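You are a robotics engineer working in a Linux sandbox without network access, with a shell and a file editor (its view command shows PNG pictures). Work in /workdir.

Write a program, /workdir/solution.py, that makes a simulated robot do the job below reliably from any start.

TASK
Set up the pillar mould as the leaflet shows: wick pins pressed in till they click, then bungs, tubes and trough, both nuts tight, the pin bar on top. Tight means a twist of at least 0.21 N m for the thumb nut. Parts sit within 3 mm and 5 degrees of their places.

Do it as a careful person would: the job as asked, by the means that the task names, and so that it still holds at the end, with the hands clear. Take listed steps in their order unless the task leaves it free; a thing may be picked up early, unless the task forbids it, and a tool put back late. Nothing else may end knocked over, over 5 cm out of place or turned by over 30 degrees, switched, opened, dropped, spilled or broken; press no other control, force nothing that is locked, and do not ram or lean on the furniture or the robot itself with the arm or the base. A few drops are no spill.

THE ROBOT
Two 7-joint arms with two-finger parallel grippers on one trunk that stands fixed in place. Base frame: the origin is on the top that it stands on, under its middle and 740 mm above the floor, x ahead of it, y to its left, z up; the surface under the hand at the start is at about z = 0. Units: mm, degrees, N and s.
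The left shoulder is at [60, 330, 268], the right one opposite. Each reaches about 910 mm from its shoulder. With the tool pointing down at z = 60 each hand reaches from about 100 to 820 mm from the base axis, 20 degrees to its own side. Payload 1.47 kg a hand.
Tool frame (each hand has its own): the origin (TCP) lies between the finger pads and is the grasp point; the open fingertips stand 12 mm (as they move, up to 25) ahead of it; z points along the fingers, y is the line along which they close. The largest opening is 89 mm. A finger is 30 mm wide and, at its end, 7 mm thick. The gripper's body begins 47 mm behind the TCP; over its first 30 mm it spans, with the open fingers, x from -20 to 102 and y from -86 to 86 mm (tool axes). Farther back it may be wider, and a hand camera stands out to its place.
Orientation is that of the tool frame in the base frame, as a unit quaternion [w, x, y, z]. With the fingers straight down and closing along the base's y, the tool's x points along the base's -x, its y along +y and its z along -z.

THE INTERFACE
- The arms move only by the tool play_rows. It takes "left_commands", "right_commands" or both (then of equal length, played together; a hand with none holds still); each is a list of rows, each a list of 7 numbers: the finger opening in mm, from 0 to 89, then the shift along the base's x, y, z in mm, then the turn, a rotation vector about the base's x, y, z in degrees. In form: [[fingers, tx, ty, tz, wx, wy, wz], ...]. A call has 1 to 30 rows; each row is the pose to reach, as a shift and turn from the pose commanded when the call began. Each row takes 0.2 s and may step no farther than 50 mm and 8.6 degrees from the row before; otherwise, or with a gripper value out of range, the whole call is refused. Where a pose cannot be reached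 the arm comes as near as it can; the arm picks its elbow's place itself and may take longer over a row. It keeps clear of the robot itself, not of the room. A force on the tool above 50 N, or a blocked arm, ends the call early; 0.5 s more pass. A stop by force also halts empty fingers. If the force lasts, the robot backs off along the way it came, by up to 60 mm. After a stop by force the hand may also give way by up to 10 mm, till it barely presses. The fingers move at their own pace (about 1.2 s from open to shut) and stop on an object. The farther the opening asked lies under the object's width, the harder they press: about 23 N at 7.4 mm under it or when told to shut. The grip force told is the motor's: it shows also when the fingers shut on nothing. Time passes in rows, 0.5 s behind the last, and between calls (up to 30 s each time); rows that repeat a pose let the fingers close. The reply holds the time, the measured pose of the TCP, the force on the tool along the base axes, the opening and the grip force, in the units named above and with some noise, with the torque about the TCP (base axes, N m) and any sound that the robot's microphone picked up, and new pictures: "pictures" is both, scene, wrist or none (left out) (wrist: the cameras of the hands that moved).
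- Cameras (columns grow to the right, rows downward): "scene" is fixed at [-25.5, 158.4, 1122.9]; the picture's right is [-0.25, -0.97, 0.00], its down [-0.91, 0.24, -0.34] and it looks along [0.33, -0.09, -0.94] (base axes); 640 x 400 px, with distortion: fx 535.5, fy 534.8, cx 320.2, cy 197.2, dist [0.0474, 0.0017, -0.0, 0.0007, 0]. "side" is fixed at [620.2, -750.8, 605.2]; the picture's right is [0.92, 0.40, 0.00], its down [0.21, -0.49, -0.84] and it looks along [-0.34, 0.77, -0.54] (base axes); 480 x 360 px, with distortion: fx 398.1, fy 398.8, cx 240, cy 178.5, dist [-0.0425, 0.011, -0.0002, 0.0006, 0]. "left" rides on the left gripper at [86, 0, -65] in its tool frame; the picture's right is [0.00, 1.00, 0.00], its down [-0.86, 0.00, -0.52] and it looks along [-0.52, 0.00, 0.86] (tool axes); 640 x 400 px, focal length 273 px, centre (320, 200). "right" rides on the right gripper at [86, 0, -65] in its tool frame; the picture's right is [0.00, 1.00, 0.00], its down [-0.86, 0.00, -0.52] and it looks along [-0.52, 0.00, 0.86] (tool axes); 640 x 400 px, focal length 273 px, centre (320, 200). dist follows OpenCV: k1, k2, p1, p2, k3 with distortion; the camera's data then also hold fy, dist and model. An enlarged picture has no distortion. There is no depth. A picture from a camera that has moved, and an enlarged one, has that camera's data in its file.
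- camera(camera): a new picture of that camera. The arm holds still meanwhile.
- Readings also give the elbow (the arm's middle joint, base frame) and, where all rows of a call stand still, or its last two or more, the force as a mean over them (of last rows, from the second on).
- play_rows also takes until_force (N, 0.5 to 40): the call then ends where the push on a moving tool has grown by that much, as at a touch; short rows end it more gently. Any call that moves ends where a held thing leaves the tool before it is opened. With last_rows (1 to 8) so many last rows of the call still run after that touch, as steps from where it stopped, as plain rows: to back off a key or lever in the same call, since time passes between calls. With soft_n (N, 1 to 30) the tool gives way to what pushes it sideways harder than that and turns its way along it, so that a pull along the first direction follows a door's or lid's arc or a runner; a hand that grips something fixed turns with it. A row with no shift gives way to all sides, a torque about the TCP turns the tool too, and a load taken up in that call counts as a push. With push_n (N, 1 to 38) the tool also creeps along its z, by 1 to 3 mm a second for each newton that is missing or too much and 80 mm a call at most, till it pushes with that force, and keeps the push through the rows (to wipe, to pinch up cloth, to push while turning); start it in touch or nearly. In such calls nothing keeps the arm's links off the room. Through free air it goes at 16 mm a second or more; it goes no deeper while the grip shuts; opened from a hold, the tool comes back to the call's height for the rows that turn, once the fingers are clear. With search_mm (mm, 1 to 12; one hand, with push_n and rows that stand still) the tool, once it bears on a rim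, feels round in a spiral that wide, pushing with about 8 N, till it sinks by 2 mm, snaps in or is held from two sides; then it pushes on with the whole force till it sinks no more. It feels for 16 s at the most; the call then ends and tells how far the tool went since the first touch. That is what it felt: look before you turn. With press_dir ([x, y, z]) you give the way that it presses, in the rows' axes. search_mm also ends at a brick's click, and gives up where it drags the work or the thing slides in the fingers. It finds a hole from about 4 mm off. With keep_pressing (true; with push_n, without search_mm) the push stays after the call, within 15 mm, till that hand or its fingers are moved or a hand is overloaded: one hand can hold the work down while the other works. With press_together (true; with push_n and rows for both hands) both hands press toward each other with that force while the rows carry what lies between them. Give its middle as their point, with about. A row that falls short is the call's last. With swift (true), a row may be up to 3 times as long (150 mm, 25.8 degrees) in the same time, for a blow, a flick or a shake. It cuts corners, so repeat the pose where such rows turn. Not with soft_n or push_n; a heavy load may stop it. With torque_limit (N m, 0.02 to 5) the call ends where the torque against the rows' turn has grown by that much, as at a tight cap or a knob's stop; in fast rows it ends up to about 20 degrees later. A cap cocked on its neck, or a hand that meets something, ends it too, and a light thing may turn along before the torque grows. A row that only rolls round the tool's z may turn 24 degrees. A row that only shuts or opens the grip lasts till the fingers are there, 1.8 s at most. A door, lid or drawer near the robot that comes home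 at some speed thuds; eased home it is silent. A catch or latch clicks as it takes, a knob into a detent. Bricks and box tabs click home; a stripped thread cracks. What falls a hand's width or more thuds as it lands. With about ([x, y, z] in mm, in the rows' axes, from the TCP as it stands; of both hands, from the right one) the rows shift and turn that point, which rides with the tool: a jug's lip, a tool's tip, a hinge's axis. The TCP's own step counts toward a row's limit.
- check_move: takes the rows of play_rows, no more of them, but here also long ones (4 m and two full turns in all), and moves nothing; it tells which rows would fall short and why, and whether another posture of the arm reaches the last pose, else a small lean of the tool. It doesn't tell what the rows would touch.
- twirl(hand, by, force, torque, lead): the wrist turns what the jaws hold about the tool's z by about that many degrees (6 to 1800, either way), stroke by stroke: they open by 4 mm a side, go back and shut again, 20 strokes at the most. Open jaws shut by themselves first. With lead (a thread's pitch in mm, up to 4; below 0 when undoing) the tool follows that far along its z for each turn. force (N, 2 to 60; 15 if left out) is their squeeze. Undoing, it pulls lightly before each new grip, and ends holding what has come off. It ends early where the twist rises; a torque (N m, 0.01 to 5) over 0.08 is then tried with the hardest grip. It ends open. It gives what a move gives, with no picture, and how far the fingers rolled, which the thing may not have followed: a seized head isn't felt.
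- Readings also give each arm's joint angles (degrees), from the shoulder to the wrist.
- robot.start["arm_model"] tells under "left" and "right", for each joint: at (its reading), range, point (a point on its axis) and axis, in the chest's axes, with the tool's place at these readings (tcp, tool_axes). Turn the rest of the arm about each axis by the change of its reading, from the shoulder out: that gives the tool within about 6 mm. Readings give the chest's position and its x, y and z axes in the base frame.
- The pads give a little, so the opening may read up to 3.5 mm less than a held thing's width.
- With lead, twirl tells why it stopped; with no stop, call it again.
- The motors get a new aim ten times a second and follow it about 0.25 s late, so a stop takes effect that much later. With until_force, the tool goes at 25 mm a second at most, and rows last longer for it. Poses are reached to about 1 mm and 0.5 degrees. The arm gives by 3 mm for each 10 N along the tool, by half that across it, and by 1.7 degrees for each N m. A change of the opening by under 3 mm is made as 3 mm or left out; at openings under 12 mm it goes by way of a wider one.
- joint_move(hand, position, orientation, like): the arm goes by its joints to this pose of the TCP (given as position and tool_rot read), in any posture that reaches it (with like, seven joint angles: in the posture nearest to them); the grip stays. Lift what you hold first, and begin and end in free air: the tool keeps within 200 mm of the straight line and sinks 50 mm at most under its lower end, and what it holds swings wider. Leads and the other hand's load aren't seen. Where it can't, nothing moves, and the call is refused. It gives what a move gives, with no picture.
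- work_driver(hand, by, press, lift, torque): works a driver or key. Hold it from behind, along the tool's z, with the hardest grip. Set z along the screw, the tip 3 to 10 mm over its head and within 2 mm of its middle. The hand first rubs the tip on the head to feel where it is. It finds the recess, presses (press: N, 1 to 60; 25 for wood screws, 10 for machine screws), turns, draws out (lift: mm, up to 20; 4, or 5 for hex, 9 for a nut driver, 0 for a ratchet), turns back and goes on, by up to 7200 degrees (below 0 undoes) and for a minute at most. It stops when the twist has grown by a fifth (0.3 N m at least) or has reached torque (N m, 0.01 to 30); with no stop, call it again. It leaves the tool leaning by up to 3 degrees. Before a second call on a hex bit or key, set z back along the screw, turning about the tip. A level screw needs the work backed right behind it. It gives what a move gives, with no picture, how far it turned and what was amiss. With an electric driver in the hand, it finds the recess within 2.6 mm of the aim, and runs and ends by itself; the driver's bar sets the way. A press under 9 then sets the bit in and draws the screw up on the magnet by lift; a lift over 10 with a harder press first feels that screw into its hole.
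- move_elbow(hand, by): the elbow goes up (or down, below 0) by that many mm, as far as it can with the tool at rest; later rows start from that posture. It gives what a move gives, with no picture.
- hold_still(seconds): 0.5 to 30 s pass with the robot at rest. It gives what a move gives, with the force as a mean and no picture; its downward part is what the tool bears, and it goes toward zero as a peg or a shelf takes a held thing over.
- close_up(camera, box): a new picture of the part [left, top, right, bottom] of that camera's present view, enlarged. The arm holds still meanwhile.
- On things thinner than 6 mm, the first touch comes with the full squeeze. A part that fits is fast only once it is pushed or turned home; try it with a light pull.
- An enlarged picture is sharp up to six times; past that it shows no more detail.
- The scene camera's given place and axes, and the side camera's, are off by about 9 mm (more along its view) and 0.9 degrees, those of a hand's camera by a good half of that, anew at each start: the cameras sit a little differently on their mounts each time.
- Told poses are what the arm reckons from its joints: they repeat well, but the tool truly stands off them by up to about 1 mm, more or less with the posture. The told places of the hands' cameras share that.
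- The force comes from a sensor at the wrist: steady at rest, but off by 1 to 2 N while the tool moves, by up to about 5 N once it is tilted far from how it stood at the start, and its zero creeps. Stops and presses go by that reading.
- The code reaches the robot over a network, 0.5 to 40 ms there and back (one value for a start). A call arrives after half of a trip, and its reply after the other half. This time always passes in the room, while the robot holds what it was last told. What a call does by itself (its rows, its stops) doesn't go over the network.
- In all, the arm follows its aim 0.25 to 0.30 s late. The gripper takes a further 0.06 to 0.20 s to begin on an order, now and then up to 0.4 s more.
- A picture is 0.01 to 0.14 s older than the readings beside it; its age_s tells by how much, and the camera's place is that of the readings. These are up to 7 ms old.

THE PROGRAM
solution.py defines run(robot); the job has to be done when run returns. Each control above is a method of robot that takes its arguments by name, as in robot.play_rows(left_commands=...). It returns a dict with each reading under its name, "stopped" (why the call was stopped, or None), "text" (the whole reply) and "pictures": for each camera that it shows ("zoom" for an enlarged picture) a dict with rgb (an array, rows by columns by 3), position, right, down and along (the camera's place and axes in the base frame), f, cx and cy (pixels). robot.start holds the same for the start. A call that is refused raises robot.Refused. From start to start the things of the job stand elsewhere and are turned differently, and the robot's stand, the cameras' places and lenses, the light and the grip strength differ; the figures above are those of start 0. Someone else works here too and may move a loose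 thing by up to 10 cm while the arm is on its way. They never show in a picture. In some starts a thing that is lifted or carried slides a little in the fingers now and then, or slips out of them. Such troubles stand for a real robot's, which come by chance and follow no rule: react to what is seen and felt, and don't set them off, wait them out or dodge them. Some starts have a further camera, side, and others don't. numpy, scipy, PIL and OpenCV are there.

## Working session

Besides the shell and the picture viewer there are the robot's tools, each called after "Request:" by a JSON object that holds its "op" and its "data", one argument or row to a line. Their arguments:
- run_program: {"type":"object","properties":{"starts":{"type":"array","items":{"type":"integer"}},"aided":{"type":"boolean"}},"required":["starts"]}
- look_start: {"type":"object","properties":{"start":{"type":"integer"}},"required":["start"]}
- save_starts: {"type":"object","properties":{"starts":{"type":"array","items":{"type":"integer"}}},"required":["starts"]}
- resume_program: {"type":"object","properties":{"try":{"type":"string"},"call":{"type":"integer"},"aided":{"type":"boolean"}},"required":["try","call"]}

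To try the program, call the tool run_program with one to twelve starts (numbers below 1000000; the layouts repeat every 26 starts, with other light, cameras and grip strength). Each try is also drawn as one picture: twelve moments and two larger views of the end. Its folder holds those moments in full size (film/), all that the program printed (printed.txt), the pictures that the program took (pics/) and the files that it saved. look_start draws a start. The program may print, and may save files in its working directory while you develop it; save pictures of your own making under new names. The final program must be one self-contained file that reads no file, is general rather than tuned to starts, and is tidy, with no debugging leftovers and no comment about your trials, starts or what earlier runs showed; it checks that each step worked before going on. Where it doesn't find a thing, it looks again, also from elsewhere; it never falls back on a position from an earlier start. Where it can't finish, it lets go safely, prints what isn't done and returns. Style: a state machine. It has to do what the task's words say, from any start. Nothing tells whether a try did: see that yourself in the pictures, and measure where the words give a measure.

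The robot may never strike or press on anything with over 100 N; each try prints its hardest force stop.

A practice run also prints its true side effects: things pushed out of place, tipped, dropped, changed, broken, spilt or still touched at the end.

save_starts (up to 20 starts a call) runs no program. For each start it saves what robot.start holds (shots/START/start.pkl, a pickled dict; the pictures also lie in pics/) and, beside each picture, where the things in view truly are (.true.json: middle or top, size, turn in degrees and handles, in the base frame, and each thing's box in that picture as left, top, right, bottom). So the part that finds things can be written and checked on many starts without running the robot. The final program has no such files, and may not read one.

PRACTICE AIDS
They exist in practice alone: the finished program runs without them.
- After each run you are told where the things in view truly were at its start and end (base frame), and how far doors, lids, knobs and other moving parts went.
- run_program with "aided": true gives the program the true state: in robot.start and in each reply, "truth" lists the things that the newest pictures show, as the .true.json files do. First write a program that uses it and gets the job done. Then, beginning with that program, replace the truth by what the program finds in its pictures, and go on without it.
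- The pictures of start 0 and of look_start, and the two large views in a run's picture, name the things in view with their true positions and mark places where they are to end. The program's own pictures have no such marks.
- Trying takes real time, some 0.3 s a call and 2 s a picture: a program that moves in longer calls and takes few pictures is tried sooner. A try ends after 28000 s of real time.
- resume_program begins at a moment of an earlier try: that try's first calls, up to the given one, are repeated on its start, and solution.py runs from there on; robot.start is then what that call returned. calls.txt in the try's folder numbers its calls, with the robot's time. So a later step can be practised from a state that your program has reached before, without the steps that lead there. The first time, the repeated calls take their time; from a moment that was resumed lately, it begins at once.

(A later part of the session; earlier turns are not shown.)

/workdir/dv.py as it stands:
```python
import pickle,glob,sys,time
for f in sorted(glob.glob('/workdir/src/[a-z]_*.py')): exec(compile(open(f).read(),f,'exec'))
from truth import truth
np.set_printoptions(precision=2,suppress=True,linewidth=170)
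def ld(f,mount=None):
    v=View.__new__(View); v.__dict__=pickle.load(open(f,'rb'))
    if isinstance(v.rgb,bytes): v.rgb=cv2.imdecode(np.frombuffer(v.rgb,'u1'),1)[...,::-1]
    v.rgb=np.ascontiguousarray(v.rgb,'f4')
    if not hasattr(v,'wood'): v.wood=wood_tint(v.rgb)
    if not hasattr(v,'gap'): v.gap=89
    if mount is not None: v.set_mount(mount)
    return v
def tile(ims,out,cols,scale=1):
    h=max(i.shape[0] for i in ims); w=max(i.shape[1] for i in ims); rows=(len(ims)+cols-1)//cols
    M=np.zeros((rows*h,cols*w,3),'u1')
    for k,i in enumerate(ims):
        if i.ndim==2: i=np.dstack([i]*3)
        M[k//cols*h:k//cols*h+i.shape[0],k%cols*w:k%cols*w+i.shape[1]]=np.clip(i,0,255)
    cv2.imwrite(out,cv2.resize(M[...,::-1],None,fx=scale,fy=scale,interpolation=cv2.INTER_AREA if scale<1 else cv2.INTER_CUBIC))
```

```bash
cd /workdir && cat show.sh vv.py | head -40; D=runs/058_start138 ./show.sh 566 745 190
```

```text
#!/bin/bash
# show.sh from to [width]; env D=run dir
D=${D:-$(ls -d runs/* | tail -1)}
sed -E "s/.head pan, tilt: \[[^]]*\].,? ?//; s/ \[\]$//" $D/spy.txt | sed 's/T\[[^]]*\]//; s/J\[[^]]*\]//; s/play_r //; s/stopped in row//; s/([a-z]* hand)//; s/until=/u/; s/, / /g' | awk -v a=${1:-0} -v b=${2:-99999} '$1!="#"{n=$1} n>=a && n<=b' | grep -v -E '^[0-9]+ (close_|camera|check_) [lr]$' | cut -c1-${3:-150}
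# vv.py run n n n ... -> m.png : views with the marks expected (green) and found (magenta)
from dv import *
import os
D=sorted(glob.glob('runs/'+sys.argv[1]+'*'))[0]; ims=[]
args=sys.argv[2:]; sc=1; cols=2
for a in list(args):
    if a.startswith('s='): sc=float(a[2:]); args.remove(a)
    if a.startswith('c='): cols=int(a[2:]); args.remove(a)
for a in args:
    d=D
    if ':' in a: d=sorted(glob.glob('runs/'+a.split(':')[0]+'*'))[0]; a=a.split(':')[1]
    n=int(a); v=ld(f'{d}/v{n:04d}.pkl'); im=np.ascontiguousarray(255*(v.rgb/255)**0.8,'u1')
    if os.path.exists(f'{d}/m{n:04d}.pkl'):
        c,y,(pl,z,r,sh),sl=pickle.load(open(f'{d}/m{n:04d}.pkl','rb')); P=Pose(c,y); M=Marks(pl,z,r,globals()[sh])
        for al in pl:
            for p in v.project(P.point(al,z)+r*heading(np.arange(0,360,45.))): cv2.circle(im,tuple(int(x) for x in np.clip(p,-99,999)),1,(0,255,0),-1)
        for al,cc in find_marks(v,P,M,sl):
            for p in v.project(cc+r*heading(np.arange(22,360,45.))): cv2.circle(im,tuple(int(x) for x in p),1,(255,0,255),-1)
    cv2.putText(im,a,(5,20),0,0.7,(255,255,0),2); ims.append(im)
tile(ims,'m.png',cols,sc)
566 r u6 t918.5 [296.7 38.8 108.6] F[-0.1 -0.9 0.9]  g31.2  [' 14 : TOUCH']
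   # > feed -> let_go
567 r t919.9 [296.4 39.8 108.5] F[-0.8 -0.7 0.5]  g48.4 
568 r t921.4 [296.2 38.9 190.2] F[-1.2 -0.4 0.3]  g48.4 
   # marks 569 r14 0:0.9,-0.4
570 r t922.7 [295.5 39.2 284.9] F[-0.8 -0.5 0.1]  g48.4 
   # > let_go -> choose
   # PLAN tube -50.0 right (303.0 -382.0 0 0.0) lean 0.0 yaw 165 236 room 14.0 spot None real 1442 Plan end 0 low None
   # > choose -> approach
571 joint_ r t925.3 [331.6 -388.6 285.1] F[-0.8 -0.4 0.2]  g48.4 
572 hold_s r secon=0.5 t926.3 [332.0 -388.2 285.2] F[-0.9 -0.4 0.4]  g48.4 
573 r t927.1 [303.5 -382.2 284.7] F[-0.8 -0.1 0.7]  g48.4 
574 r t928.1 [303.7 -382.3 284.8] F[-0.8 -0.4 0.5]  g48.4 
   # search tube 575 (304.0 -382.5 0 0.0) (215.5 -294.0 0 0.0)
   # > approach -> grasp
577 r u4.0 t934.8 [303.1 -381.8 139.0] F[-0.9 -0.7 0.1]  g48.4 
578 r u4.0 t935.8 [302.7 -381.9 129.3] F[-0.6 -0.4 0.6]  g48.4 
   # marks 579 r14 0:0.9,-0.7
580 r u4.0 t936.6 [303.9 -382.9 129.3] F[-0.8 -0.4 0.3]  g48.4 
581 r u3 t939.8 [304.3 -382.8 92.5] F[-0.8 -0.5 0.4]  g48.4 
582 r t941.4 [303.9 -382.9 92.1] F[-1.0 -0.3 0.8]  g31.6 
   # > grasp -> lift
   # marks 583 r14 0:-0.9,0.3
584 r t942.8 [303.8 -382.3 129.3] F[-0.7 -0.7 -0.3]  g31.6 
585 r t944.2 [303.8 -382.9 284.8] F[-0.9 -0.5 0.3]  g31.6 
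   # hold [-0.8 -0.1 92.1] 195.06
   # > lift -> carry
586 r t945.0 [333.5 -389.1 284.7] F[-0.9 -0.5 -0.1]  g31.6 
587 joint_ r t947.8 [293.3 -10.4 285.1] F[-0.8 -0.6 -0.2]  g31.6 
588 hold_s r secon=0.5 t948.8 [293.4 -10.4 285.1] F[-0.8 -0.6 -0.1]  g31.6 
589 r u4.0 t951.8 [293.6 -9.7 248.0] F[-0.9 -0.5 -0.2]  g31.6 
   # marks 590 r14 0:-0.1,-0.3
   # marks 591 r17 -100:1.7,-0.8 -50:-2.2,-3.6
   # marks 591 r17 -100:3.6,3.7 -50:-0.3,-0.8
   # > carry -> feed
592 r t952.7 [294.5 -8.2 247.9] F[-0.9 -0.5 0.0]  g31.6 
593 r u6 t958.1 [294.7 -8.6 130.1] F[-0.9 -0.8 -0.1]  g31.6 
594 r u6 t960.1 [294.9 -8.2 123.1] F[-0.9 -0.7 -0.2]  g31.2  [' 7 : TOUCH']
595 r t962.4 [294.7 -8.6 248.6] F[-0.8 -0.3 -0.2]  g31.2 
   # marks 596 r14 0:-0.1,0.0
597 r t963.3 [295.7 -7.0 248.4] F[-0.8 -0.5 -0.3]  g31.2 
598 r u6 t968.7 [296.1 -6.9 130.5] F[-0.8 -0.6 0.0]  g31.2 
599 r u6 t970.8 [296.1 -7.2 122.7] F[-0.8 -0.9 -0.2]  g31.2  [' 8 : TOUCH']
600 r t973.2 [296.4 -7.0 248.5] F[-0.7 -0.7 -0.2]  g31.2 
   # marks 601 r14 0:-0.6,-1.1
602 r t974.0 [294.6 -9.9 248.1] F[-0.8 -0.4 -0.2]  g31.2 
603 r u6 t979.4 [294.0 -9.7 130.4] F[-0.9 -0.8 -0.2]  g31.2 
604 r u6 t981.3 [294.7 -9.7 124.2] F[-0.6 -0.7 -0.2]  g31.2  [' 6 : TOUCH']
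605 r t983.6 [294.3 -10.1 248.8] F[-0.7 -0.5 -0.6]  g30.8 
   # marks 606 r14 0:2.1,2.6
   # NOTE slid
607 r t984.5 [294.1 -10.8 284.8] F[-0.7 -0.9 -0.5]  g30.8 
   # > feed -> set_down
608 joint_ r t986.4 [333.1 -389.2 285.2] F[-0.7 -0.6 -0.2]  g30.8 
609 hold_s r secon=0.5 t987.5 [333.3 -389.0 285.2] F[-0.8 -0.4 -0.2]  g30.8 
610 r t988.2 [304.4 -382.2 284.3] F[-1.1 -0.9 -0.4]  g30.8 
612 r u4.0 t994.4 [303.8 -383.0 149.1] F[-0.9 -0.8 -0.3]  g30.8 
613 r u3 t1001.0 [304.3 -382.7 94.6] F[-0.8 -0.7 0.6]  g30.8  [' 30 : TOUCH']
614 r t1002.4 [304.2 -382.7 94.5] F[-0.8 -0.7 0.1]  g48.0 
615 r t1003.1 [304.1 -382.3 132.0] F[-0.4 -0.7 0.1]  g48.0 
616 r t1004.5 [303.3 -382.5 284.2] F[-0.9 -0.6 -0.2]  g48.0 
   # > set_down -> choose
   # PLAN tube -50.0 right (303.6 -382.4 0 -0.0) lean 0.0 yaw 165 236 room 14.0 spot None real 1580 Plan end 0 low None
   # > choose -> approach
617 r t1006.0 [303.6 -382.8 285.0] F[-0.9 -0.9 0.0]  g48.0 
   # search tube 618 (300.1 -382.9 0 0.0) (214.6 -294.4 0 0.0)
   # > approach -> grasp
620 r u4.0 t1012.7 [303.9 -382.5 138.7] F[-0.9 -0.7 0.3]  g48.0 
621 r u4.0 t1013.6 [303.3 -382.6 128.6] F[-0.9 -1.0 0.2]  g48.0 
   # marks 622 r14 0:-2.4,0.2
623 r u4.0 t1014.5 [301.0 -382.1 128.4] F[-0.9 -0.7 0.2]  g48.0 
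624 r u3 t1017.7 [301.2 -382.1 91.8] F[-0.8 -0.8 0.2]  g48.0 
625 r t1019.2 [301.2 -382.1 91.9] F[-0.9 -0.5 0.4]  g30.8 
   # > grasp -> lift
   # marks 626 r14 0:-0.8,0.1
627 r t1020.7 [301.0 -381.9 129.1] F[-1.0 -0.9 -0.6]  g30.8 
628 r t1022.2 [301.6 -382.3 284.9] F[-0.9 -0.6 -0.6]  g30.8 
   # hold [-0.5  0.1 91.9] 195.06
   # > lift -> carry
629 r t1023.0 [331.1 -388.3 284.7] F[-1.0 -0.4 -0.6]  g30.8 
630 joint_ r t1025.8 [294.9 -8.6 285.3] F[-0.9 -0.7 -0.2]  g30.8 
631 hold_s r secon=0.5 t1026.8 [294.8 -8.7 285.3] F[-1.0 -0.6 -0.3]  g30.8 
632 r u4.0 t1029.8 [295.2 -8.8 248.0] F[-1.0 -0.9 -0.4]  g30.8 
   # marks 633 r14 0:-0.3,-0.4
   # marks 634 r17 -100:-0.1,-2.0 -50:-0.4,-3.0
   # marks 634 r17 -100:1.8,2.6 -50:1.4,-0.2
   # > carry -> feed
635 r t1030.7 [296.2 -7.7 247.8] F[-0.9 -0.8 -0.4]  g30.8 
636 r u6 t1036.1 [296.4 -7.2 130.4] F[-1.0 -0.9 -0.3]  g30.8 
637 r u6 t1038.0 [296.4 -7.2 123.7] F[-0.7 -0.3 0.4]  g30.8  [' 7 : TOUCH']
638 r t1040.3 [296.3 -7.1 248.6] F[-0.8 -0.6 -0.5]  g30.8 
   # marks 639 r14 0:0.2,0.4
640 r t1041.2 [297.3 -5.7 248.1] F[-0.9 -0.8 -0.4]  g30.8 
641 r u6 t1046.6 [296.6 -6.0 129.5] F[-0.7 -0.7 -0.4]  g30.8 
642 r u6 t1048.5 [296.6 -5.7 123.6] F[-1.0 -0.8 0.8]  g30.8  [' 7 : TOUCH']
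643 r t1050.9 [297.0 -6.3 247.9] F[-0.9 -0.7 -0.5]  g30.8 
   # marks 644 r14 0:0.2,0.2
645 r t1051.7 [295.4 -8.8 247.4] F[-1.3 -0.6 -0.5]  g30.8 
646 r u6 t1057.1 [295.5 -8.3 129.8] F[-0.8 -0.8 -0.3]  g30.8 
647 r u6 t1060.3 [295.7 -8.9 108.4] F[-0.8 -0.8 0.5]  g30.8  [' 14 : TOUCH']
   # > feed -> let_go
648 r t1061.7 [295.7 -8.9 108.4] F[-0.9 -0.6 0.2]  g48.0 
649 r t1063.3 [295.8 -8.6 190.2] F[-1.0 -0.7 0.0]  g48.0 
   # marks 650 r14 0:-2.1,-3.3
651 r t1064.5 [295.5 -8.9 284.6] F[-0.8 -0.6 0.0]  g48.0 
   # > let_go -> choose
   # PLAN tube -100.0 right (214.5 -293.5 0 0.0) lean -15.0 yaw 75 150 room 14.0 spot (295.6 -233.5 0 86.1) real 1698 Plan end -15 low None
   # > choose -> approach
652 joint_ r t1068.9 [306.7 -212.7 285.4] F[-0.7 -0.3 0.2]  g48.0 
653 hold_s r secon=0.5 t1069.9 [306.7 -212.5 285.4] F[-0.8 -0.5 0.2]  g48.0 
654 r t1071.1 [225.8 -251.5 285.0] F[-0.7 -0.8 0.1]  g48.0 
655 r t1072.1 [226.1 -251.5 285.0] F[-0.7 -0.5 0.2]  g48.0 
   # search tube 656 (215.5 -294.0 0 0.0)
   # > approach -> grasp
658 r u4.0 t1078.8 [215.6 -288.3 143.5] F[-0.7 -0.4 0.2]  g48.0 
659 r u4.0 t1080.0 [214.8 -291.8 129.7] F[-0.8 -0.8 0.3]  g48.0 
   # marks 660 r14 0:-0.3,-1.0
661 r u4.0 t1080.8 [215.3 -292.9 129.6] F[-0.7 -0.5 0.1]  g48.0 
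662 r u3 t1084.0 [215.2 -292.8 92.6] F[-0.8 -0.5 0.2]  g48.0 
663 r t1085.6 [215.2 -292.8 92.6] F[-1.0 -0.5 0.3]  g31.2 
   # > grasp -> lift
   # marks 664 r14 0:0.2,0.5
665 r t1087.0 [214.6 -292.8 129.6] F[-0.7 -0.5 -0.5]  g31.2 
666 r t1088.6 [225.5 -252.9 285.4] F[-0.7 -0.4 -0.5]  g31.2 
   # hold [-22.7  -0.   89.8] -74.91
   # > lift -> set_down
667 r t1090.6 [306.9 -214.2 284.8] F[-0.9 -0.5 -0.4]  g31.2 
668 joint_ r t1092.8 [308.6 -180.6 284.8] F[-0.8 -0.6 -0.3]  g31.2 
669 hold_s r secon=0.5 t1093.8 [308.8 -180.7 285.0] F[-0.8 -0.6 -0.4]  g31.2 
670 r t1094.8 [257.4 -212.0 284.6] F[-1.0 -0.9 -0.1]  g31.2 
672 r u4.0 t1101.2 [293.3 -232.8 148.9] F[-1.0 -0.9 -0.3]  g31.2 
673 r u3 t1108.1 [293.9 -232.9 92.8] F[-1.0 -0.6 0.6]  g31.2  [' 30 : TOUCH']
674 r t1109.4 [293.9 -232.9 92.7] F[-0.9 -0.6 0.1]  g48.0 
675 r t1110.2 [293.7 -232.3 129.5] F[-0.6 -0.5 -0.2]  g48.0 
676 r t1111.8 [257.9 -211.9 285.2] F[-0.7 -0.2 0.6]  g48.0 
   # > set_down -> choose
   # PLAN tube -100.0 right (295.0 -233.7 0 -285.0) lean 0.0 yaw 195 236 room 14.0 spot None real 1777 Plan end 0 low None
   # > choose -> approach
677 r t1113.1 [309.5 -181.4 284.2] F[-0.9 -0.4 -0.2]  g48.0 
678 joint_ r t1115.2 [322.6 -222.2 284.8] F[-0.9 -0.6 0.1]  g48.0 
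679 hold_s r secon=0.5 t1116.2 [322.5 -222.0 284.7] F[-1.0 -0.6 0.0]  g48.0 
680 r t1117.8 [295.5 -233.6 285.1] F[-0.8 -0.5 0.3]  g48.0 
681 r t1118.8 [295.5 -233.6 285.2] F[-0.9 -0.6 0.1]  g48.0 
   # search tube 682 (294.5 -234.2 0 0.0)
   # > approach -> choose
   # PLAN tube -100.0 right (294.5 -234.2 0 -360.0) lean 0.0 yaw 195 236 room 14.0 spot None real 1787 Plan end 0 low None
   # > choose -> approach
683 r t1120.2 [295.5 -233.6 285.2] F[-1.0 -0.6 0.1]  g48.0 
   # search tube 684 (294.0 -233.2 0 0.0)
   # > approach -> grasp
686 r u4.0 t1126.9 [294.8 -233.8 138.4] F[-1.2 -0.6 0.2]  g48.0 
687 r u4.0 t1127.9 [294.4 -233.6 129.0] F[-1.0 -0.4 -0.1]  g48.0 
   # marks 688 r14 0:0.2,1.0
689 r u4.0 t1128.7 [294.1 -232.8 128.5] F[-1.1 -0.6 -0.1]  g48.0 
690 r u3 t1131.9 [294.9 -232.3 91.5] F[-0.8 -0.7 0.1]  g48.0 
691 r t1133.5 [295.0 -232.5 93.0] F[-0.7 -0.7 0.6]  g32.0 
   # > grasp -> lift
   # marks 692 r14 0:-1.0,-0.9
693 r t1134.9 [294.1 -232.9 128.7] F[-1.0 -0.8 -0.5]  g32.0 
694 r t1136.3 [294.9 -234.1 285.4] F[-0.8 -0.5 -0.5]  g32.0 
   # hold [-1.7  0.6 93. ] -195.06
   # > lift -> carry
695 r t1137.1 [323.0 -222.5 285.7] F[-1.0 -0.6 -0.2]  g32.0 
696 joint_ r t1139.1 [293.5 -56.8 284.8] F[-1.0 -0.5 -0.4]  g32.0 
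697 hold_s r secon=0.5 t1140.2 [293.5 -56.7 284.9] F[-1.3 -0.6 -0.4]  g32.0 
698 r u4.0 t1143.1 [293.1 -56.2 248.5] F[-1.1 -0.6 -0.4]  g32.0 
   # marks 699 r14 0:-0.3,0.2
   # marks 700 r17 -100:-1.7,-4.1
   # marks 700 r17 -100:0.2,-1.3
   # > carry -> feed
701 r t1144.0 [293.5 -57.1 248.6] F[-1.1 -0.6 -0.5]  g32.0 
702 r u6 t1149.4 [293.4 -57.1 131.3] F[-1.0 -0.4 -0.2]  g32.0 
703 r u6 t1151.5 [293.9 -56.9 124.1] F[-1.1 -0.4 0.3]  g32.0  [' 8 : TOUCH']
704 r t1153.9 [293.0 -57.5 249.1] F[-1.2 -0.5 -0.7]  g32.0 
   # marks 705 r14 NONE
   # NOTE slid
706 r t1154.7 [293.4 -57.0 284.8] F[-0.8 -0.8 -0.1]  g32.0 
   # > feed -> set_down
707 joint_ r t1156.8 [323.1 -220.8 284.9] F[-1.0 -0.7 -0.4]  g32.0 
708 hold_s r secon=0.5 t1157.8 [323.0 -220.9 284.9] F[-1.0 -0.7 -0.5]  g32.0 
709 r t1159.4 [294.3 -233.6 284.5] F[-0.9 -0.4 -0.4]  g32.0 
711 r u4.0 t1165.6 [294.2 -233.8 148.7] F[-1.1 -0.6 -0.4]  g32.0 
712 r u3 t1172.2 [295.5 -232.9 93.1] F[-1.1 -0.6 0.6]  g32.0  [' 30 : TOUCH']
713 r t1173.5 [294.5 -233.5 93.1] F[-1.1 -0.5 0.1]  g48.0 
714 r t1174.3 [294.1 -233.3 129.0] F[-1.0 -0.7 0.1]  g48.0 
715 r t1175.7 [294.1 -232.9 284.6] F[-1.2 -0.9 0.0]  g48.0 
   # > set_down -> choose
   # PLAN tube -100.0 right (294.3 -233.7 0 -360.1) lean 0.0 yaw 195 236 room 14.0 spot None real 1880 Plan end 0 low None
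   # > choose -> approach
716 r t1177.0 [294.2 -232.9 284.5] F[-1.1 -0.6 0.2]  g48.0 
   # search tube 717 (290.8 -234.2 0 0.0)
   # > approach -> grasp
719 r u4.0 t1183.7 [294.5 -233.1 138.5] F[-1.2 -0.3 0.4]  g48.0 
720 r u4.0 t1184.7 [294.5 -233.3 128.4] F[-1.1 -0.5 0.2]  g48.0 
   # marks 721 r14 0:-2.5,-0.4
722 r u4.0 t1185.5 [291.7 -234.0 128.4] F[-1.0 -0.5 0.3]  g48.0 
723 r u3 t1188.7 [291.9 -233.8 91.9] F[-1.1 -0.5 0.2]  g48.0 
724 r t1190.3 [291.9 -233.8 91.9] F[-1.5 -0.6 0.5]  g32.0 
   # > grasp -> lift
   # marks 725 r14 0:-0.6,-0.3
726 r t1191.7 [291.5 -234.3 128.9] F[-1.1 -0.3 -0.6]  g32.0 
727 r t1193.1 [291.2 -234.2 284.6] F[-1.2 -0.6 -0.7]  g32.0 
   # hold [-0.1  0.1 91.9] -195.17
   # > lift -> carry
728 r t1193.9 [319.6 -222.9 285.3] F[-1.0 -0.3 -0.3]  g32.0 
729 joint_ r t1195.2 [292.7 -57.7 285.4] F[-0.9 -0.4 -0.4]  g32.0 
730 hold_s r secon=0.5 t1196.2 [293.0 -59.0 284.8] F[-1.0 -0.3 -0.5]  g32.0 
731 r u4.0 t1198.4 [292.9 -58.7 247.5] F[-1.1 -0.4 -0.1]  g32.0 
   # marks 732 r14 0:-0.3,-0.4
   # marks 733 r17 -100:-2.1,-2.9
   # marks 733 r17 -100:-0.2,-0.1
   # > carry -> feed
734 r t1199.3 [292.0 -58.8 247.8] F[-1.1 -0.4 -0.2]  g32.0 
735 r u6 t1204.6 [292.4 -58.9 130.1] F[-1.2 -0.5 -0.3]  g32.0 
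736 r u6 t1206.5 [292.4 -59.3 123.2] F[-1.0 -0.4 -0.3]  g32.0  [' 7 : TOUCH']
737 r t1208.9 [292.1 -59.8 248.3] F[-0.9 -0.4 -0.5]  g32.0 
   # marks 738 r14 0:0.3,-0.1
739 r t1209.8 [293.2 -57.4 247.8] F[-1.1 -0.3 -0.5]  g32.0 
740 r u6 t1215.1 [293.2 -57.6 129.7] F[-1.1 -0.2 -0.2]  g31.6 
741 r u6 t1217.2 [293.5 -57.8 122.1] F[-1.1 -0.4 -0.1]  g31.6  [' 8 : TOUCH']
742 r t1219.6 [293.3 -58.2 248.3] F[-1.4 -0.7 -0.6]  g31.6 
   # marks 743 r14 NONE
   # NOTE slid
744 r t1220.4 [293.8 -57.9 286.1] F[-0.9 -0.3 -0.1]  g31.6 
   # > feed -> set_down
745 joint_ r t1221.7 [319.1 -222.8 285.0] F[-1.2 -0.3 -0.3]  g31.6 
```

```bash
cd /workdir && python3 vv.py 058_start138 260 340 591 700 733 705 c=2 s=1; D=runs/058_start138 ./show.sh 225 455 150 | grep -E "marks|PLAN|NOTE|TOUCH|heard" | cut -c1-140
```

```text
   # marks 225 r2.25 0:0.1,-0.1
   # marks 226 r5.3 -100:-0.3,0.2 -50:-0.3,0.2
230 l t399.9 [291.9 -62.7 166.7] F[0.0 0.2 0.1]  g42.0  ['heard: thud']
   # marks 232 r17 0:0.2,-0.3
   # marks 232 r17 0:2.1,-3.7
   # PLAN bung -50.0 left (282.5 328.0 0 0.0) lean 0.0 yaw 180 116 room 14.0 spot None real 683 Plan end 0 low None
   # marks 242 r2.25 0:-2.8,-1.0
   # marks 246 r2.25 0:0.0,-0.4
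   # marks 253 r2.25 0:-0.1,-0.1
   # marks 254 r5.3 -50:0.3,0.2 0:0.3,0.2
258 l t441.4 [295.4 -12.8 167.2] F[-0.1 0.2 0.4]  g41.6  ['heard: thud']
   # marks 260 r17 NONE
   # marks 260 r17 NONE
   # NOTE locate bung [275 278 281] 291,-62,22/0 293,-12,33/0
   # PLAN bung 0.0 left (264.5 431.5 0 0.0) lean 0.0 yaw 210 116 room 14.0 spot None real 784 Plan end 0 low None
   # marks 292 r2.25 NONE
   # NOTE locate bung [307 310 315] 222,487,10/0
   # PLAN bung 0.0 left (378.5 425.5 0 0.0) lean 0.0 yaw 195 116 room 14.0 spot None real 844 Plan end 0 low None
   # marks 323 r2.25 0:-1.0,-1.1
   # marks 327 r2.25 0:-0.0,-0.3
   # marks 333 r2.25 0:0.0,-0.2
   # marks 334 r5.3 0:-0.2,-0.3 50:-0.2,-0.3
338 l t560.2 [298.5 36.6 166.5] F[0.1 0.7 0.1]  g42.4  ['heard: thud']
   # marks 340 r17 NONE
   # marks 340 r17 NONE
   # NOTE locate bung [354 357 360] 293,-12,32/0 297,38,33/0
   # PLAN bung 50.0 left (221.9 487.0 0 0.0) lean 0.0 yaw 225 116 room 14.0 spot None real 945 Plan end 0 low None
   # marks 369 r2.25 0:0.3,-0.1
   # marks 373 r2.25 0:0.3,-0.3
   # marks 380 r2.25 0:-0.1,0.0
   # marks 381 r5.3 50:-0.0,0.3 100:-0.0,0.3
385 l t630.6 [301.9 87.4 166.9] F[0.2 0.6 0.1]  g41.6  ['heard: thud']
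   # marks 387 r17 0:0.2,-0.7
   # marks 387 r17 0:2.1,-4.1
   # PLAN bung 100.0 left (77.0 238.0 0 0.0) lean 30.0 yaw 105 225 room 11.2 spot (315.2 286.6 0 86.1) real 1011 Plan end 30 low None
   # marks 397 r2.25 0:-4.7,1.3
   # PLAN bung 100.0 left (72.3 239.3 0 0.0) lean 30.0 yaw 90 225 room 8.7 spot (315.2 286.6 0 86.1) real 1041 Plan end 30 low None
   # marks 406 r2.25 0:0.1,0.3
   # marks 410 r2.25 0:-0.2,0.4
419 l u3 t697.3 [318.8 289.9 35.4] F[0.0 0.7 0.4]  g20.8  [' 27 : TOUCH']
   # PLAN bung 100.0 left (315.3 286.1 0 134.9) lean 0.0 yaw 150 116 room 14.0 spot None real 1140 Plan end 0 low None
   # PLAN bung 100.0 left (319.8 286.1 0 180.0) lean 0.0 yaw 150 116 room 14.0 spot None real 1147 Plan end 0 low None
   # marks 434 r2.25 0:-4.0,0.1
   # marks 438 r2.25 0:-0.3,-0.1
   # marks 445 r2.25 0:-0.2,0.1
   # marks 446 r5.3 100:0.1,-0.1
450 l t740.3 [305.7 136.6 167.8] F[-0.1 0.4 0.3]  g42.0  ['heard: thud']
   # marks 452 r17 0:0.4,-0.4
   # marks 452 r17 0:2.3,-3.8
   # PLAN bar 100.0 left (387.0 122.0 0 90.0) lean 0.0 yaw 90 266 room 5.5 spot (382.1 382.1 0 86.1) real 1200 Plan end 0 low None
```

View /workdir/m.png

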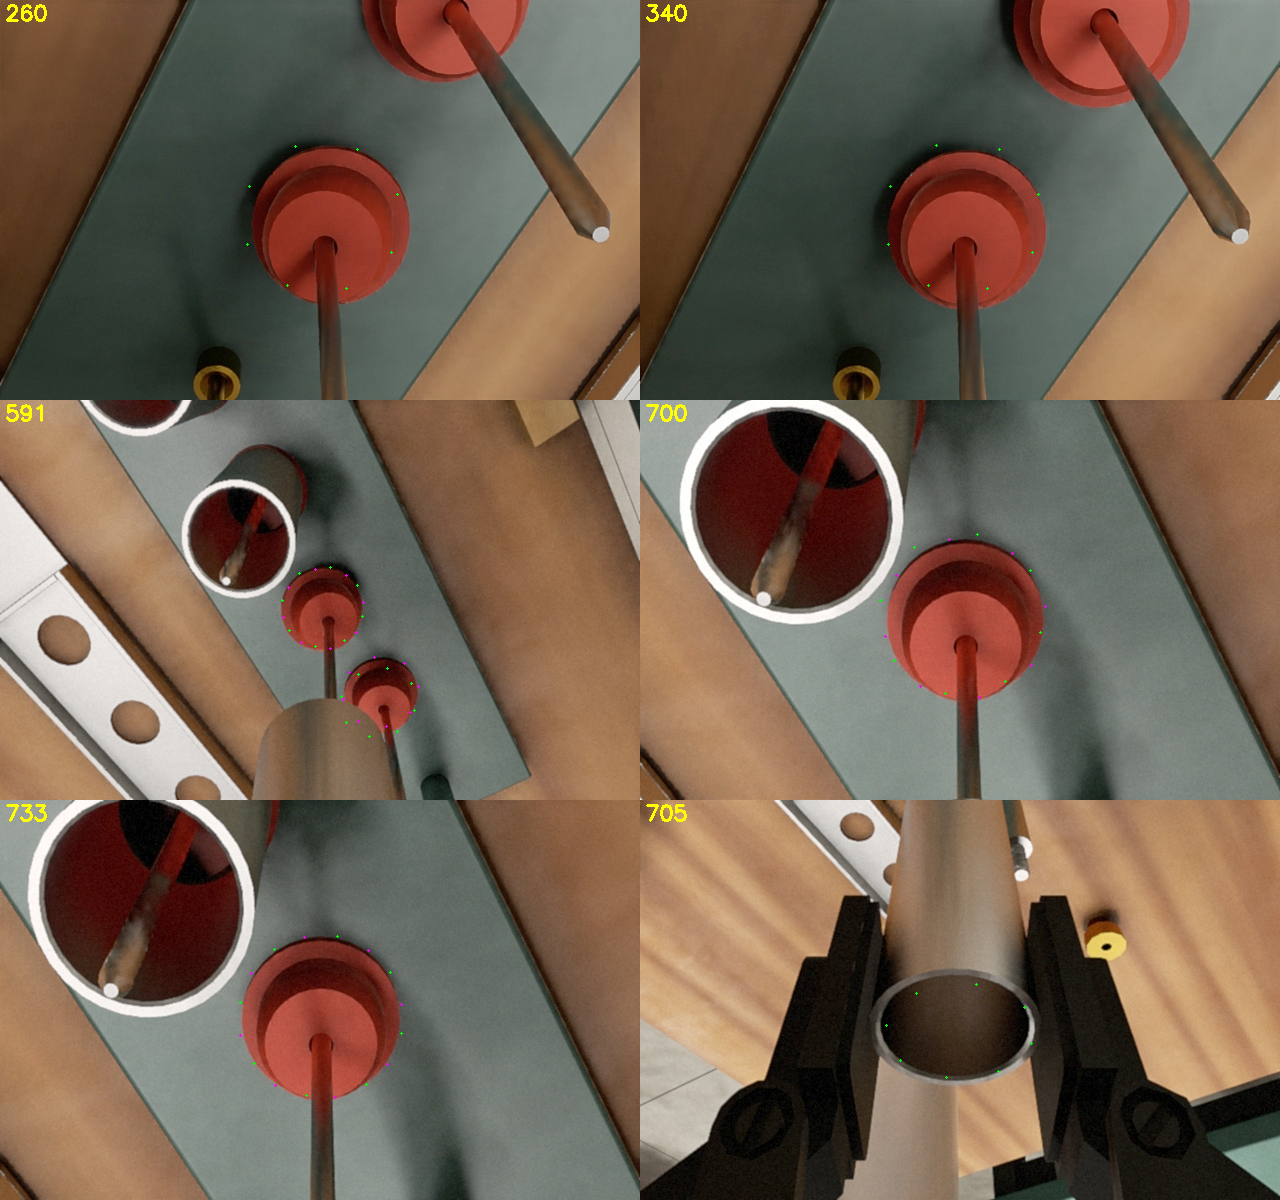

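```bash
cd /workdir && cat src/c_find.py src/c_pose.py
```

```text
# ---------------------------------------------------------------- finding things

def tints(colours):
    """Red against green, green against blue, and brightness, as logarithms."""
    logs = np.log(colours + 8)
    return np.stack([logs[..., 0] - logs[..., 1], logs[..., 1] - logs[..., 2], logs[..., 1]], -1)


def wood_tint(rgb):
    """The tint of the table top, which is what most of the warm pixels show."""
    tint = tints(cv2.blur(rgb, (5, 5))[::4, ::4]).reshape(-1, 3)
    wooden = tint[(tint[:, 0] > 0.15) & (tint[:, 1] > 0.15) & (tint[:, 2] > 3.7)]
    return np.median(wooden if len(wooden) > 100 else tint, axis=0)


def qualities(colours, wood):
    """How red, tan, grey and so on these colours are: 0 for the table, about 1 for a part."""
    tint = tints(colours)
    reddish, golden, light = tint[..., 0], tint[..., 1], tint[..., 2] - wood[2]
    hue = golden - reddish * wood[1] / wood[0]
    grey = np.clip((0.7 - (reddish + golden) / (wood[0] + wood[1])) / 0.45, 0, 1)
    green = np.clip((0.25 * golden + wood[0] - 0.33 - reddish) / 0.15, 0, 1)
    glare = np.clip((light - 0.5) / 0.3, 0, 1)
    tan = np.minimum(hue / 0.13, (wood[0] + 0.02 - reddish) / 0.1)
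    return {"red": -hue / 0.6, "tan": tan * (1 - grey), "grey": grey, "green": green * (1 - glare),
            "brass": np.maximum((hue - 0.15) / 0.3 * (1 - grey), glare), "dark": (-light - 0.3) / 0.6}


def overhead(views, centre, half, step):
    """Qualities of the level patch round centre, as most of the views see them, and their places."""
    layers = {}
    for view in views:
        colours, places = view.plan(centre, half, step)
        unseen = ~view.shows(places) | view.behind_fingers(places)
        for name, layer in qualities(cv2.GaussianBlur(colours, (0, 0), 0.6), view.wood).items():
            layers.setdefault(name, []).append(np.where(unseen, np.inf, np.clip(layer, 0, 1)))
    seen = np.isfinite(layers["red"]).sum(0)
    middle = np.stack([np.maximum(seen - 1, 0) // 2, seen // 2]).clip(0, len(views) - 1)
    maps = {name: np.where(seen > 0, np.take_along_axis(np.sort(stack, 0), middle, 0).mean(0), 0).astype(np.float32)
            for name, stack in layers.items()}
    return dict(maps, seen=seen > 0), places


def band(layer, step, inner, outer):
    """The mean of a layer between two radii round each cell."""
    reach = int(outer / step) + 1
    distance = np.hypot(*np.mgrid[-reach:reach + 1, -reach:reach + 1]) * step
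    kernel = np.clip((outer - distance) / step + 0.5, 0, 1) * np.clip((distance - inner) / step + 0.5, 0, 1)
    return cv2.filter2D(layer, -1, kernel / kernel.sum())


def round_score(kind, maps, step):
    """How well each cell does as the middle of this round thing."""
    if kind is BUNG:
        return band(maps["red"], step, 3, 13) - band(maps["red"], step, 22, 28)
    if kind is NUT:
        return band(maps["brass"], step, 5, 13) - band(maps["brass"], step, 20, 26)
    rim = band(maps["grey"], step, 14, 16) - band(maps["grey"], step, 18, 21)
    hollow = band(maps["dark"], step, -1, 12) - band(maps["dark"], step, 14.5, 16)
    return 1.5 * np.minimum(rim, hollow)


def long_score(kind, maps, step, yaw):
    """How well each cell does as the middle of this long thing, lying at this yaw."""
    layer = maps[{BASE: "green", BLOCK: "tan", BAR: "tan"}.get(kind, "grey")]
    side = int(np.hypot(*layer.shape))
    spin = np.array([heading(yaw + 90), heading(yaw)])[:, 1::-1]
    warp = np.c_[spin, side / 2 - spin @ (np.array(layer.shape[::-1]) - 1) / 2]
    upright = cv2.warpAffine(np.dstack([layer, maps["seen"]]).astype(np.float32), warp, (side, side))

    def mean(length, width, along=0.0, across=0.0):
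        box = cv2.blur(upright, (2 * round(width / step / 2 - 0.5) + 1, 2 * round(length / step / 2 - 0.5) + 1))
        return np.roll(box[..., 0] / (0.3 + 0.7 * np.maximum(box[..., 1], 0.45)), (-round(along / step), -round(across / step)), (0, 1))

    near, far = (mean(kind.length, 10, across=way * (kind.width / 2 + 10)) for way in (1, -1))
    ends = sum(mean(20, kind.width, along=way * (kind.length / 2 + 12)) for way in (1, -1))
    flanks = near + 1 - far if kind is LEAFLET else np.maximum(near, far)
    score = mean(kind.length, kind.width - 2) - 0.15 * ends - flanks
    return cv2.warpAffine(score, warp, layer.shape[::-1], flags=cv2.INTER_LINEAR | cv2.WARP_INVERSE_MAP)


def search(kind, views, centre, half, least=0.5):
    """Poses where this kind of thing stands in the level patch round centre, the likeliest first."""
    step = 3.0 if kind.long else 1.5
    level = {TROUGH: 6.0, BUNG: 15.0}.get(kind, kind.height)
    maps, places = overhead(views, centre + level * UP, np.add(half, kind.length / 2 + 15), step)
    yaws = np.arange(0, 180, 2.5) if kind.long else [0.0]
    scores = np.array([long_score(kind, maps, step, yaw) if kind.long else round_score(kind, maps, step) for yaw in yaws])
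    score, which = scores.max(0), scores.argmax(0)
    score[(np.abs(places - at(centre, 0))[..., :2] > half).any(-1)] = 0
    score *= score == maximum_filter(score, 7)
    found = []
    for cell in np.argsort(-score, axis=None)[:np.count_nonzero(score > least)]:
        place = places.reshape(-1, 3)[cell]
        if all(apart(place, other.centre) > max(0.6 * kind.length, 28) for other in found):
            found.append(Pose(at(place, centre[2]), float(yaws[which.flat[cell]])))
    return found


def table_edge(views):
    """How far to the left the table top is seen to reach: a wall may stand right behind it."""
    layers = []
    for view in views:
        colours, places = view.plan(np.array([330.0, 680.0, 0.0]), (200, 300), 2.0)
        unseen = ~view.shows(places) | view.behind_fingers(places)
        layers.append(np.ma.array(tints(colours)[..., :2].sum(-1), mask=unseen))
    colour = np.ma.vstack(layers)
    profile = np.where(colour.count(0) > 40, np.ma.median(colour, axis=0).filled(0), 0)
    return float(places[0, np.cumsum(profile - 0.68 * np.median(profile[:40])).argmax(), 1])



# ---------------------------------------------------------------- things that have fallen

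FLANKS = {PIN: 3.6, TUBE: 15.5}
BORES = {BUNG: (5.5, 2.25), NUT: (3.7, 3.7)}
TINT_SCALE = np.array([5.0, 5.0, 1.6])


def climb(score, middles, axes, length, reach):
    """Improves poses by random steps that shrink from reach mm; gives the best one and its score."""
    chance = np.random.default_rng(0)
    for size in np.geomspace(reach, 0.25, 30):
        steps = chance.normal(0, size, (2, len(axes), max(24, 400 // len(axes)), 3))
        steps[:, :, 0] = 0
        middles, axes = middles[:, None] + 0.6 * steps[0], unit(axes[:, None] + steps[1] * 2 / length)
        values = score(middles.reshape(-1, 3), axes.reshape(-1, 3), size).reshape(steps.shape[1:3])
        kept = np.argsort(-values.max(1))[:max(len(values) * 7 // 8, 1)]
        middles, axes = (part[kept, values[kept].argmax(1)] for part in (middles, axes))
    return middles[0], axes[0], float(values.max())


def lump_layers(view, kind):
    """Where the picture has the colour of a bung or a nut (0 to 1), and the logarithm of its red."""
    colours = cv2.GaussianBlur(view.rgb, (0, 0), 0.8)
    quality = qualities(colours, view.wood)
    mask = 2 * quality["red"] - 0.3
    if kind is NUT:
        mask = np.clip((np.log((colours[..., 1] + 2) / (colours[..., 2] + 2)) - view.wood[1] - 0.32) / 0.3, 0, 1)
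        mask = np.maximum(mask, quality["brass"] * np.minimum(8 * cv2.GaussianBlur(mask, (0, 0), view.f / 60), 1))
    return np.clip(mask, 0, 1).astype(np.float32), np.log(colours[..., 0] + 8)


def lump_score(kind, views, layers, middles, axes, blur):
    """How well the outline and the bore of a bung or nut in these poses fit the pictures."""
    heights, radii = (np.array(RIMS[kind]) - [kind.height / 2, 0]).T
    total = 0.0
    for view, (mask, light) in zip(views, layers):
        sight = unit(middles[0] - view.place)
        across = unit(np.cross(sight, view.axes[1]))
        ways = heading(np.arange(0, 360, 15.0))[:, :2] @ np.array([across, np.cross(sight, across)])
        along, facing = axes @ ways.T, -axes @ sight
        spokes = ways - along[..., None] * axes[:, None]
        rim = (along[..., None] * heights + np.linalg.norm(spokes, axis=-1)[..., None] * radii).argmax(-1)
        spokes = unit(spokes)
        points = middles[:, None] + heights[rim, None] * axes[:, None] + radii[rim, None] * spokes
        for step in (0.5 + 0.4 * blur, 1.5 + blur):
            total += (view.sample(points - step * ways, mask) - 0.5 * view.sample(points + step * ways, mask)).mean(1) / 2
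        end = (middles + np.sign(facing)[:, None] * axes * kind.height / 2)[:, None]
        bore = np.take(BORES[kind], (facing > 0).astype(int))[:, None, None]
        inside, outside = (view.sample(end + radius * spokes[:, ::2], light) for radius in (0.6 * bore, bore + 1.2 + 0.6 * blur))
        total += 0.4 * np.minimum(2 * np.abs(facing), 1) * (np.clip((outside - inside) / 0.6, -1, 1).mean(1) - 0.4)
    lowest = (middles[:, 2:] + axes[:, 2:] * heights - np.hypot(axes[:, :1], axes[:, 1:2]) * radii).min(1)
    return total / len(views) + 0.03 * np.minimum(lowest + 1.5, 0)


def find_lumps(kind, views, centre, half):
    """Bungs or nuts round centre, however they lie, as (middle, axis, score)."""
    layers = [lump_layers(view, kind) for view in views]
    side, heights = np.arange(-half, half + 1, 3.0), np.arange(4, 150, 3.0)
    grid = at(centre, 0) + np.stack(np.meshgrid(side, side, heights, indexing="ij"), -1)
    axes = unit(np.array([way for way in product((-1, 0, 1), repeat=3) if any(way)] + 3 * [UP, -UP]))
    found, hints, untried = [], [mask.copy() for mask, _ in layers], np.ones(grid.shape[:3], bool)
    for _ in range(8):
        hull = np.sort([view.sample(grid.reshape(-1, len(heights), 3), hint) for view, hint in zip(views, hints)], 0)
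        hull = (0.4 * hull[0] + 0.6 * hull[1]).reshape(untried.shape)
        peak, bulk = best_place((gaussian_filter(hull, 2.2) - 0.6 * gaussian_filter(hull, (8, 8, 2))) * untried, grid)
        if bulk < 0.22:
            break
        middle, axis, score = climb(partial(lump_score, kind, views, layers), np.tile(peak, (len(axes), 1)), axes, 40, 4.0)
        found.append((middle, axis, score))
        untried &= np.linalg.norm(grid - peak, axis=-1) > 14
        for view, hint in zip(views, hints) if score > 0.75 else ():
            cv2.circle(hint, view.project(middle).astype(int).tolist(), int(17 / view.grain(middle)), 0, -1)
    return found


def unlike(one, other):
    """How far apart two tints are; 1 is a plain difference."""
    return np.linalg.norm((one - other) * TINT_SCALE, axis=-1)


def metallic(tint, wood):
    return np.clip((0.8 - (tint[..., 0] + tint[..., 1]) / (wood[0] + wood[1])) / 0.4, 0, 1)


def streak(kind, middle, left, right, wood):
    """From 0 to 1: whether these tints are bare metal that stands out from what is on both sides."""
    metal = metallic(middle, wood)
    if kind is PIN:
        return metal * np.tanh(np.minimum(unlike(middle, left), unlike(middle, right)))
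    return metal * np.prod([np.tanh(np.maximum((middle - side) @ [0, -2.5, 2.5], 0)) for side in (left, right)], 0) ** 0.5


def rod_score(kind, views, middles, axes, blur):
    """How well a pin or tube in these poses follows an even streak of bare metal that stops at both ends."""
    radius, half = kind.width / 2, kind.height / 2
    stations = np.r_[np.linspace(2 + blur - half, half - 2 - blur, 16), -half - 2 - blur, half + 2 + blur, -half - 9, half + 9]
    line, scores = middles[:, None] + stations[:, None] * axes[:, None], []
    for view in views:
        across = unit(np.cross(axes, middles - view.place))[:, None]
        face = np.cross(axes[:, None], across)
        left, right = (tints(view.sample(line + way * FLANKS[kind] * across)) for way in (-1, 1))
        lanes = np.array([tints(view.sample(line + radius * (share * across + np.sqrt(1 - share ** 2) * face))) for share in (-0.4, 0, 0.4)])
        found = streak(kind, lanes, left, right, view.wood).mean(0)
        if kind is PIN:
            scores.append(found[:, :16].mean(1) + 0.15 * (found[:, [0, 15]].mean(1) - 3 * found[:, 16:].mean(1)))
        else:
            even = np.exp(-1.5 * unlike(lanes[:, :, :16], np.median(lanes[:, :, :16], axis=2, keepdims=True)).mean(0))
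            ends = np.tanh(unlike(lanes[:, :, [0, 15]], lanes[:, :, 16:18])) * even[:, [0, 15]]
            scores.append(0.7 * (found[:, :16] * even).mean(1) + 0.4 * ends.mean((0, 2)))
    lowest = middles[:, 2] - half * np.abs(axes[:, 2]) - radius * np.hypot(axes[:, 0], axes[:, 1])
    return 0.7 * np.mean(scores, 0) + 0.3 * np.min(scores, 0) + 0.03 * np.minimum(lowest + 0.5, 0)


def streaks_in(view, kind, centre, half):
    """Where this picture, laid flat, shows streaks as long as a pin or tube: their ends, the likeliest first."""
    step, count, found = FLANKS[kind] / 4, round(kind.height / 4), []
    along, across = np.arange(-half, half, 4.0), np.arange(-half, half, step)
    for yaw in np.arange(0, 180, 1.5 if kind is PIN else 6):
        places = at(centre, 12) + along[:, None, None] * heading(yaw) + across[None, :, None] * heading(yaw + 90)
        tint = tints(cv2.blur(view.sample(places), (1, 3)))
        layer = streak(kind, tint, np.roll(tint, 4, 1), np.roll(tint, -4, 1), view.wood) * view.shows(places)
        score = 2.5 * cv2.blur(layer, (3, count)) - 2.25 * cv2.blur(layer, (3, count * 3 // 2))
        peaks = (score == maximum_filter(score, (count, 9))) & (score > 0.15)
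        found += [(value, place, yaw) for value, place in zip(score[peaks], places[peaks])]
    kept = []
    for _, place, yaw in sorted(found, key=lambda one: -one[0]):
        if all(abs(wrap(yaw - way, 180)) > 12 or apart(place, other) > 0.4 * kind.height for other, way in kept):
            kept.append((place, yaw))
    return [place + np.outer([-0.5, 0.5], kind.height * heading(yaw)) for place, yaw in kept[:4]]


def find_rods(kind, views, centre, half):
    """Pins or tubes that lie round centre, as (middle, axis, score)."""
    score, found = partial(rod_score, kind, views), []
    heights = np.array(list(product(np.r_[0:30:2.0, 30:70:4.0] + kind.width / 2, repeat=2)))
    for view in views:
        for ends in streaks_in(view, kind, centre, half + 0.8 * kind.height):
            first, second = (view.at_height(end, z[:, None]) for end, z in zip(ends, heights.T))
            middles, axes = (first + second) / 2, unit(second - first)
            best = np.argsort(-score(middles, axes, 5))[:6]
            found.append(climb(score, middles[best], axes[best], kind.height, 2 + kind.width / 6))
    return found


def find_standing_tubes(views, centre, half):
    """Tubes that stand round centre, on the table or on something, as (middle, axis, score)."""
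    layers = [overhead(views, at(centre, z + TUBE.height), half + 25, 1.0) for z in np.arange(0, 40, 2.0)]
    score = np.array([round_score(TUBE, maps, 1.0) for maps, _ in layers])
    peaks = (score == maximum_filter(score, (41, 25, 25))) & (score > 0.5)
    tops = np.array([places for _, places in layers])[peaks]
    return [(top - TUBE.height / 2 * UP, UP, value) for top, value in zip(tops, score[peaks])]


def locate(kind, views, centre, half, strictness=1.0):
    """The things of this kind that views from several sides show round centre, the likeliest first."""
    if len(views) < 2:
        return []
    if kind.long:
        return [Thing(pose.centre, pose.yaw, kind) for z in (0, kind.seat) for pose in search(kind, views, at(centre, z), half, 0.4)]
    found = (find_lumps if kind in BORES else find_rods)(kind, views, centre, half)
    found += find_standing_tubes(views, centre, half) if kind is TUBE else []
    things = []
    for middle, axis, score in sorted(found, key=lambda one: -one[2]):
        if score > strictness * (0.56 if kind in FLANKS else 0.67) and all(apart(middle, other.middle()) > 15 for other in things):
            foot = middle - kind.height / 2 * axis
            level = next((z for z in (0, BASE.height, BLOCK.height) if abs(foot[2] - z) < 2.5), foot[2])
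            things.append(Thing(at(middle, level), 0.0, kind) if axis[2] > 0.97 else Fallen(foot, bearing(axis), kind, axis))
    return things


def pointedness(view, end, outward):
    """Whether a pin's edges run together at its end near this place (1) or not (-0.7); 0 where no end shows."""
    along, across = np.arange(-22, 14, 0.25), np.arange(-7, 7.1, 0.25)
    strip = end + along[:, None, None] * outward + across[:, None] * unit(np.cross(outward, end - view.place))
    ahead, aside = np.gradient(tints(cv2.GaussianBlur(view.sample(strip), (0, 0), 1.3)) * TINT_SCALE, axis=(0, 1))
    tensor = np.array([ahead * ahead, ahead * aside, aside * aside]).sum(-1)
    edges = np.sqrt(np.median(tensor[2, 16:64], axis=0))
    middle = max(range(18, len(across) - 18), key=lambda lane: min(edges[lane - 9:lane - 4].max(), edges[lane + 5:lane + 10].max())
                 + edges[lane - 9:lane + 10].mean() - edges[[lane - 13, lane + 13]].mean())
    tapering = parallel = 0.0
    for side in (1, -1):
        lengthwise, mixed, crosswise = gaussian_filter(tensor[:, :, middle + side * np.arange(1, 11)].sum(-1), (0, 1))
        slant = side * np.degrees(np.arctan2(2 * mixed, crosswise - lengthwise)) / 2
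        share = np.minimum(np.sqrt(crosswise / (np.median(crosswise[16:64]) + 1e-9)), 0.5)
        tapering += share * np.exp(-((slant - 14) / 7.5) ** 2)
        parallel += share * np.exp(-(slant / 8.5) ** 2)
    if not view.shows(strip).all() or view.behind_fingers(end) or parallel[24:64].mean() < 0.45 or parallel[112:138].mean() > 0.25:
        return 0.0
    return float(np.clip((np.convolve(tapering, np.ones(14) / 14, "same")[52:112].max() - 0.4) / 0.2, -0.7, 1))
```

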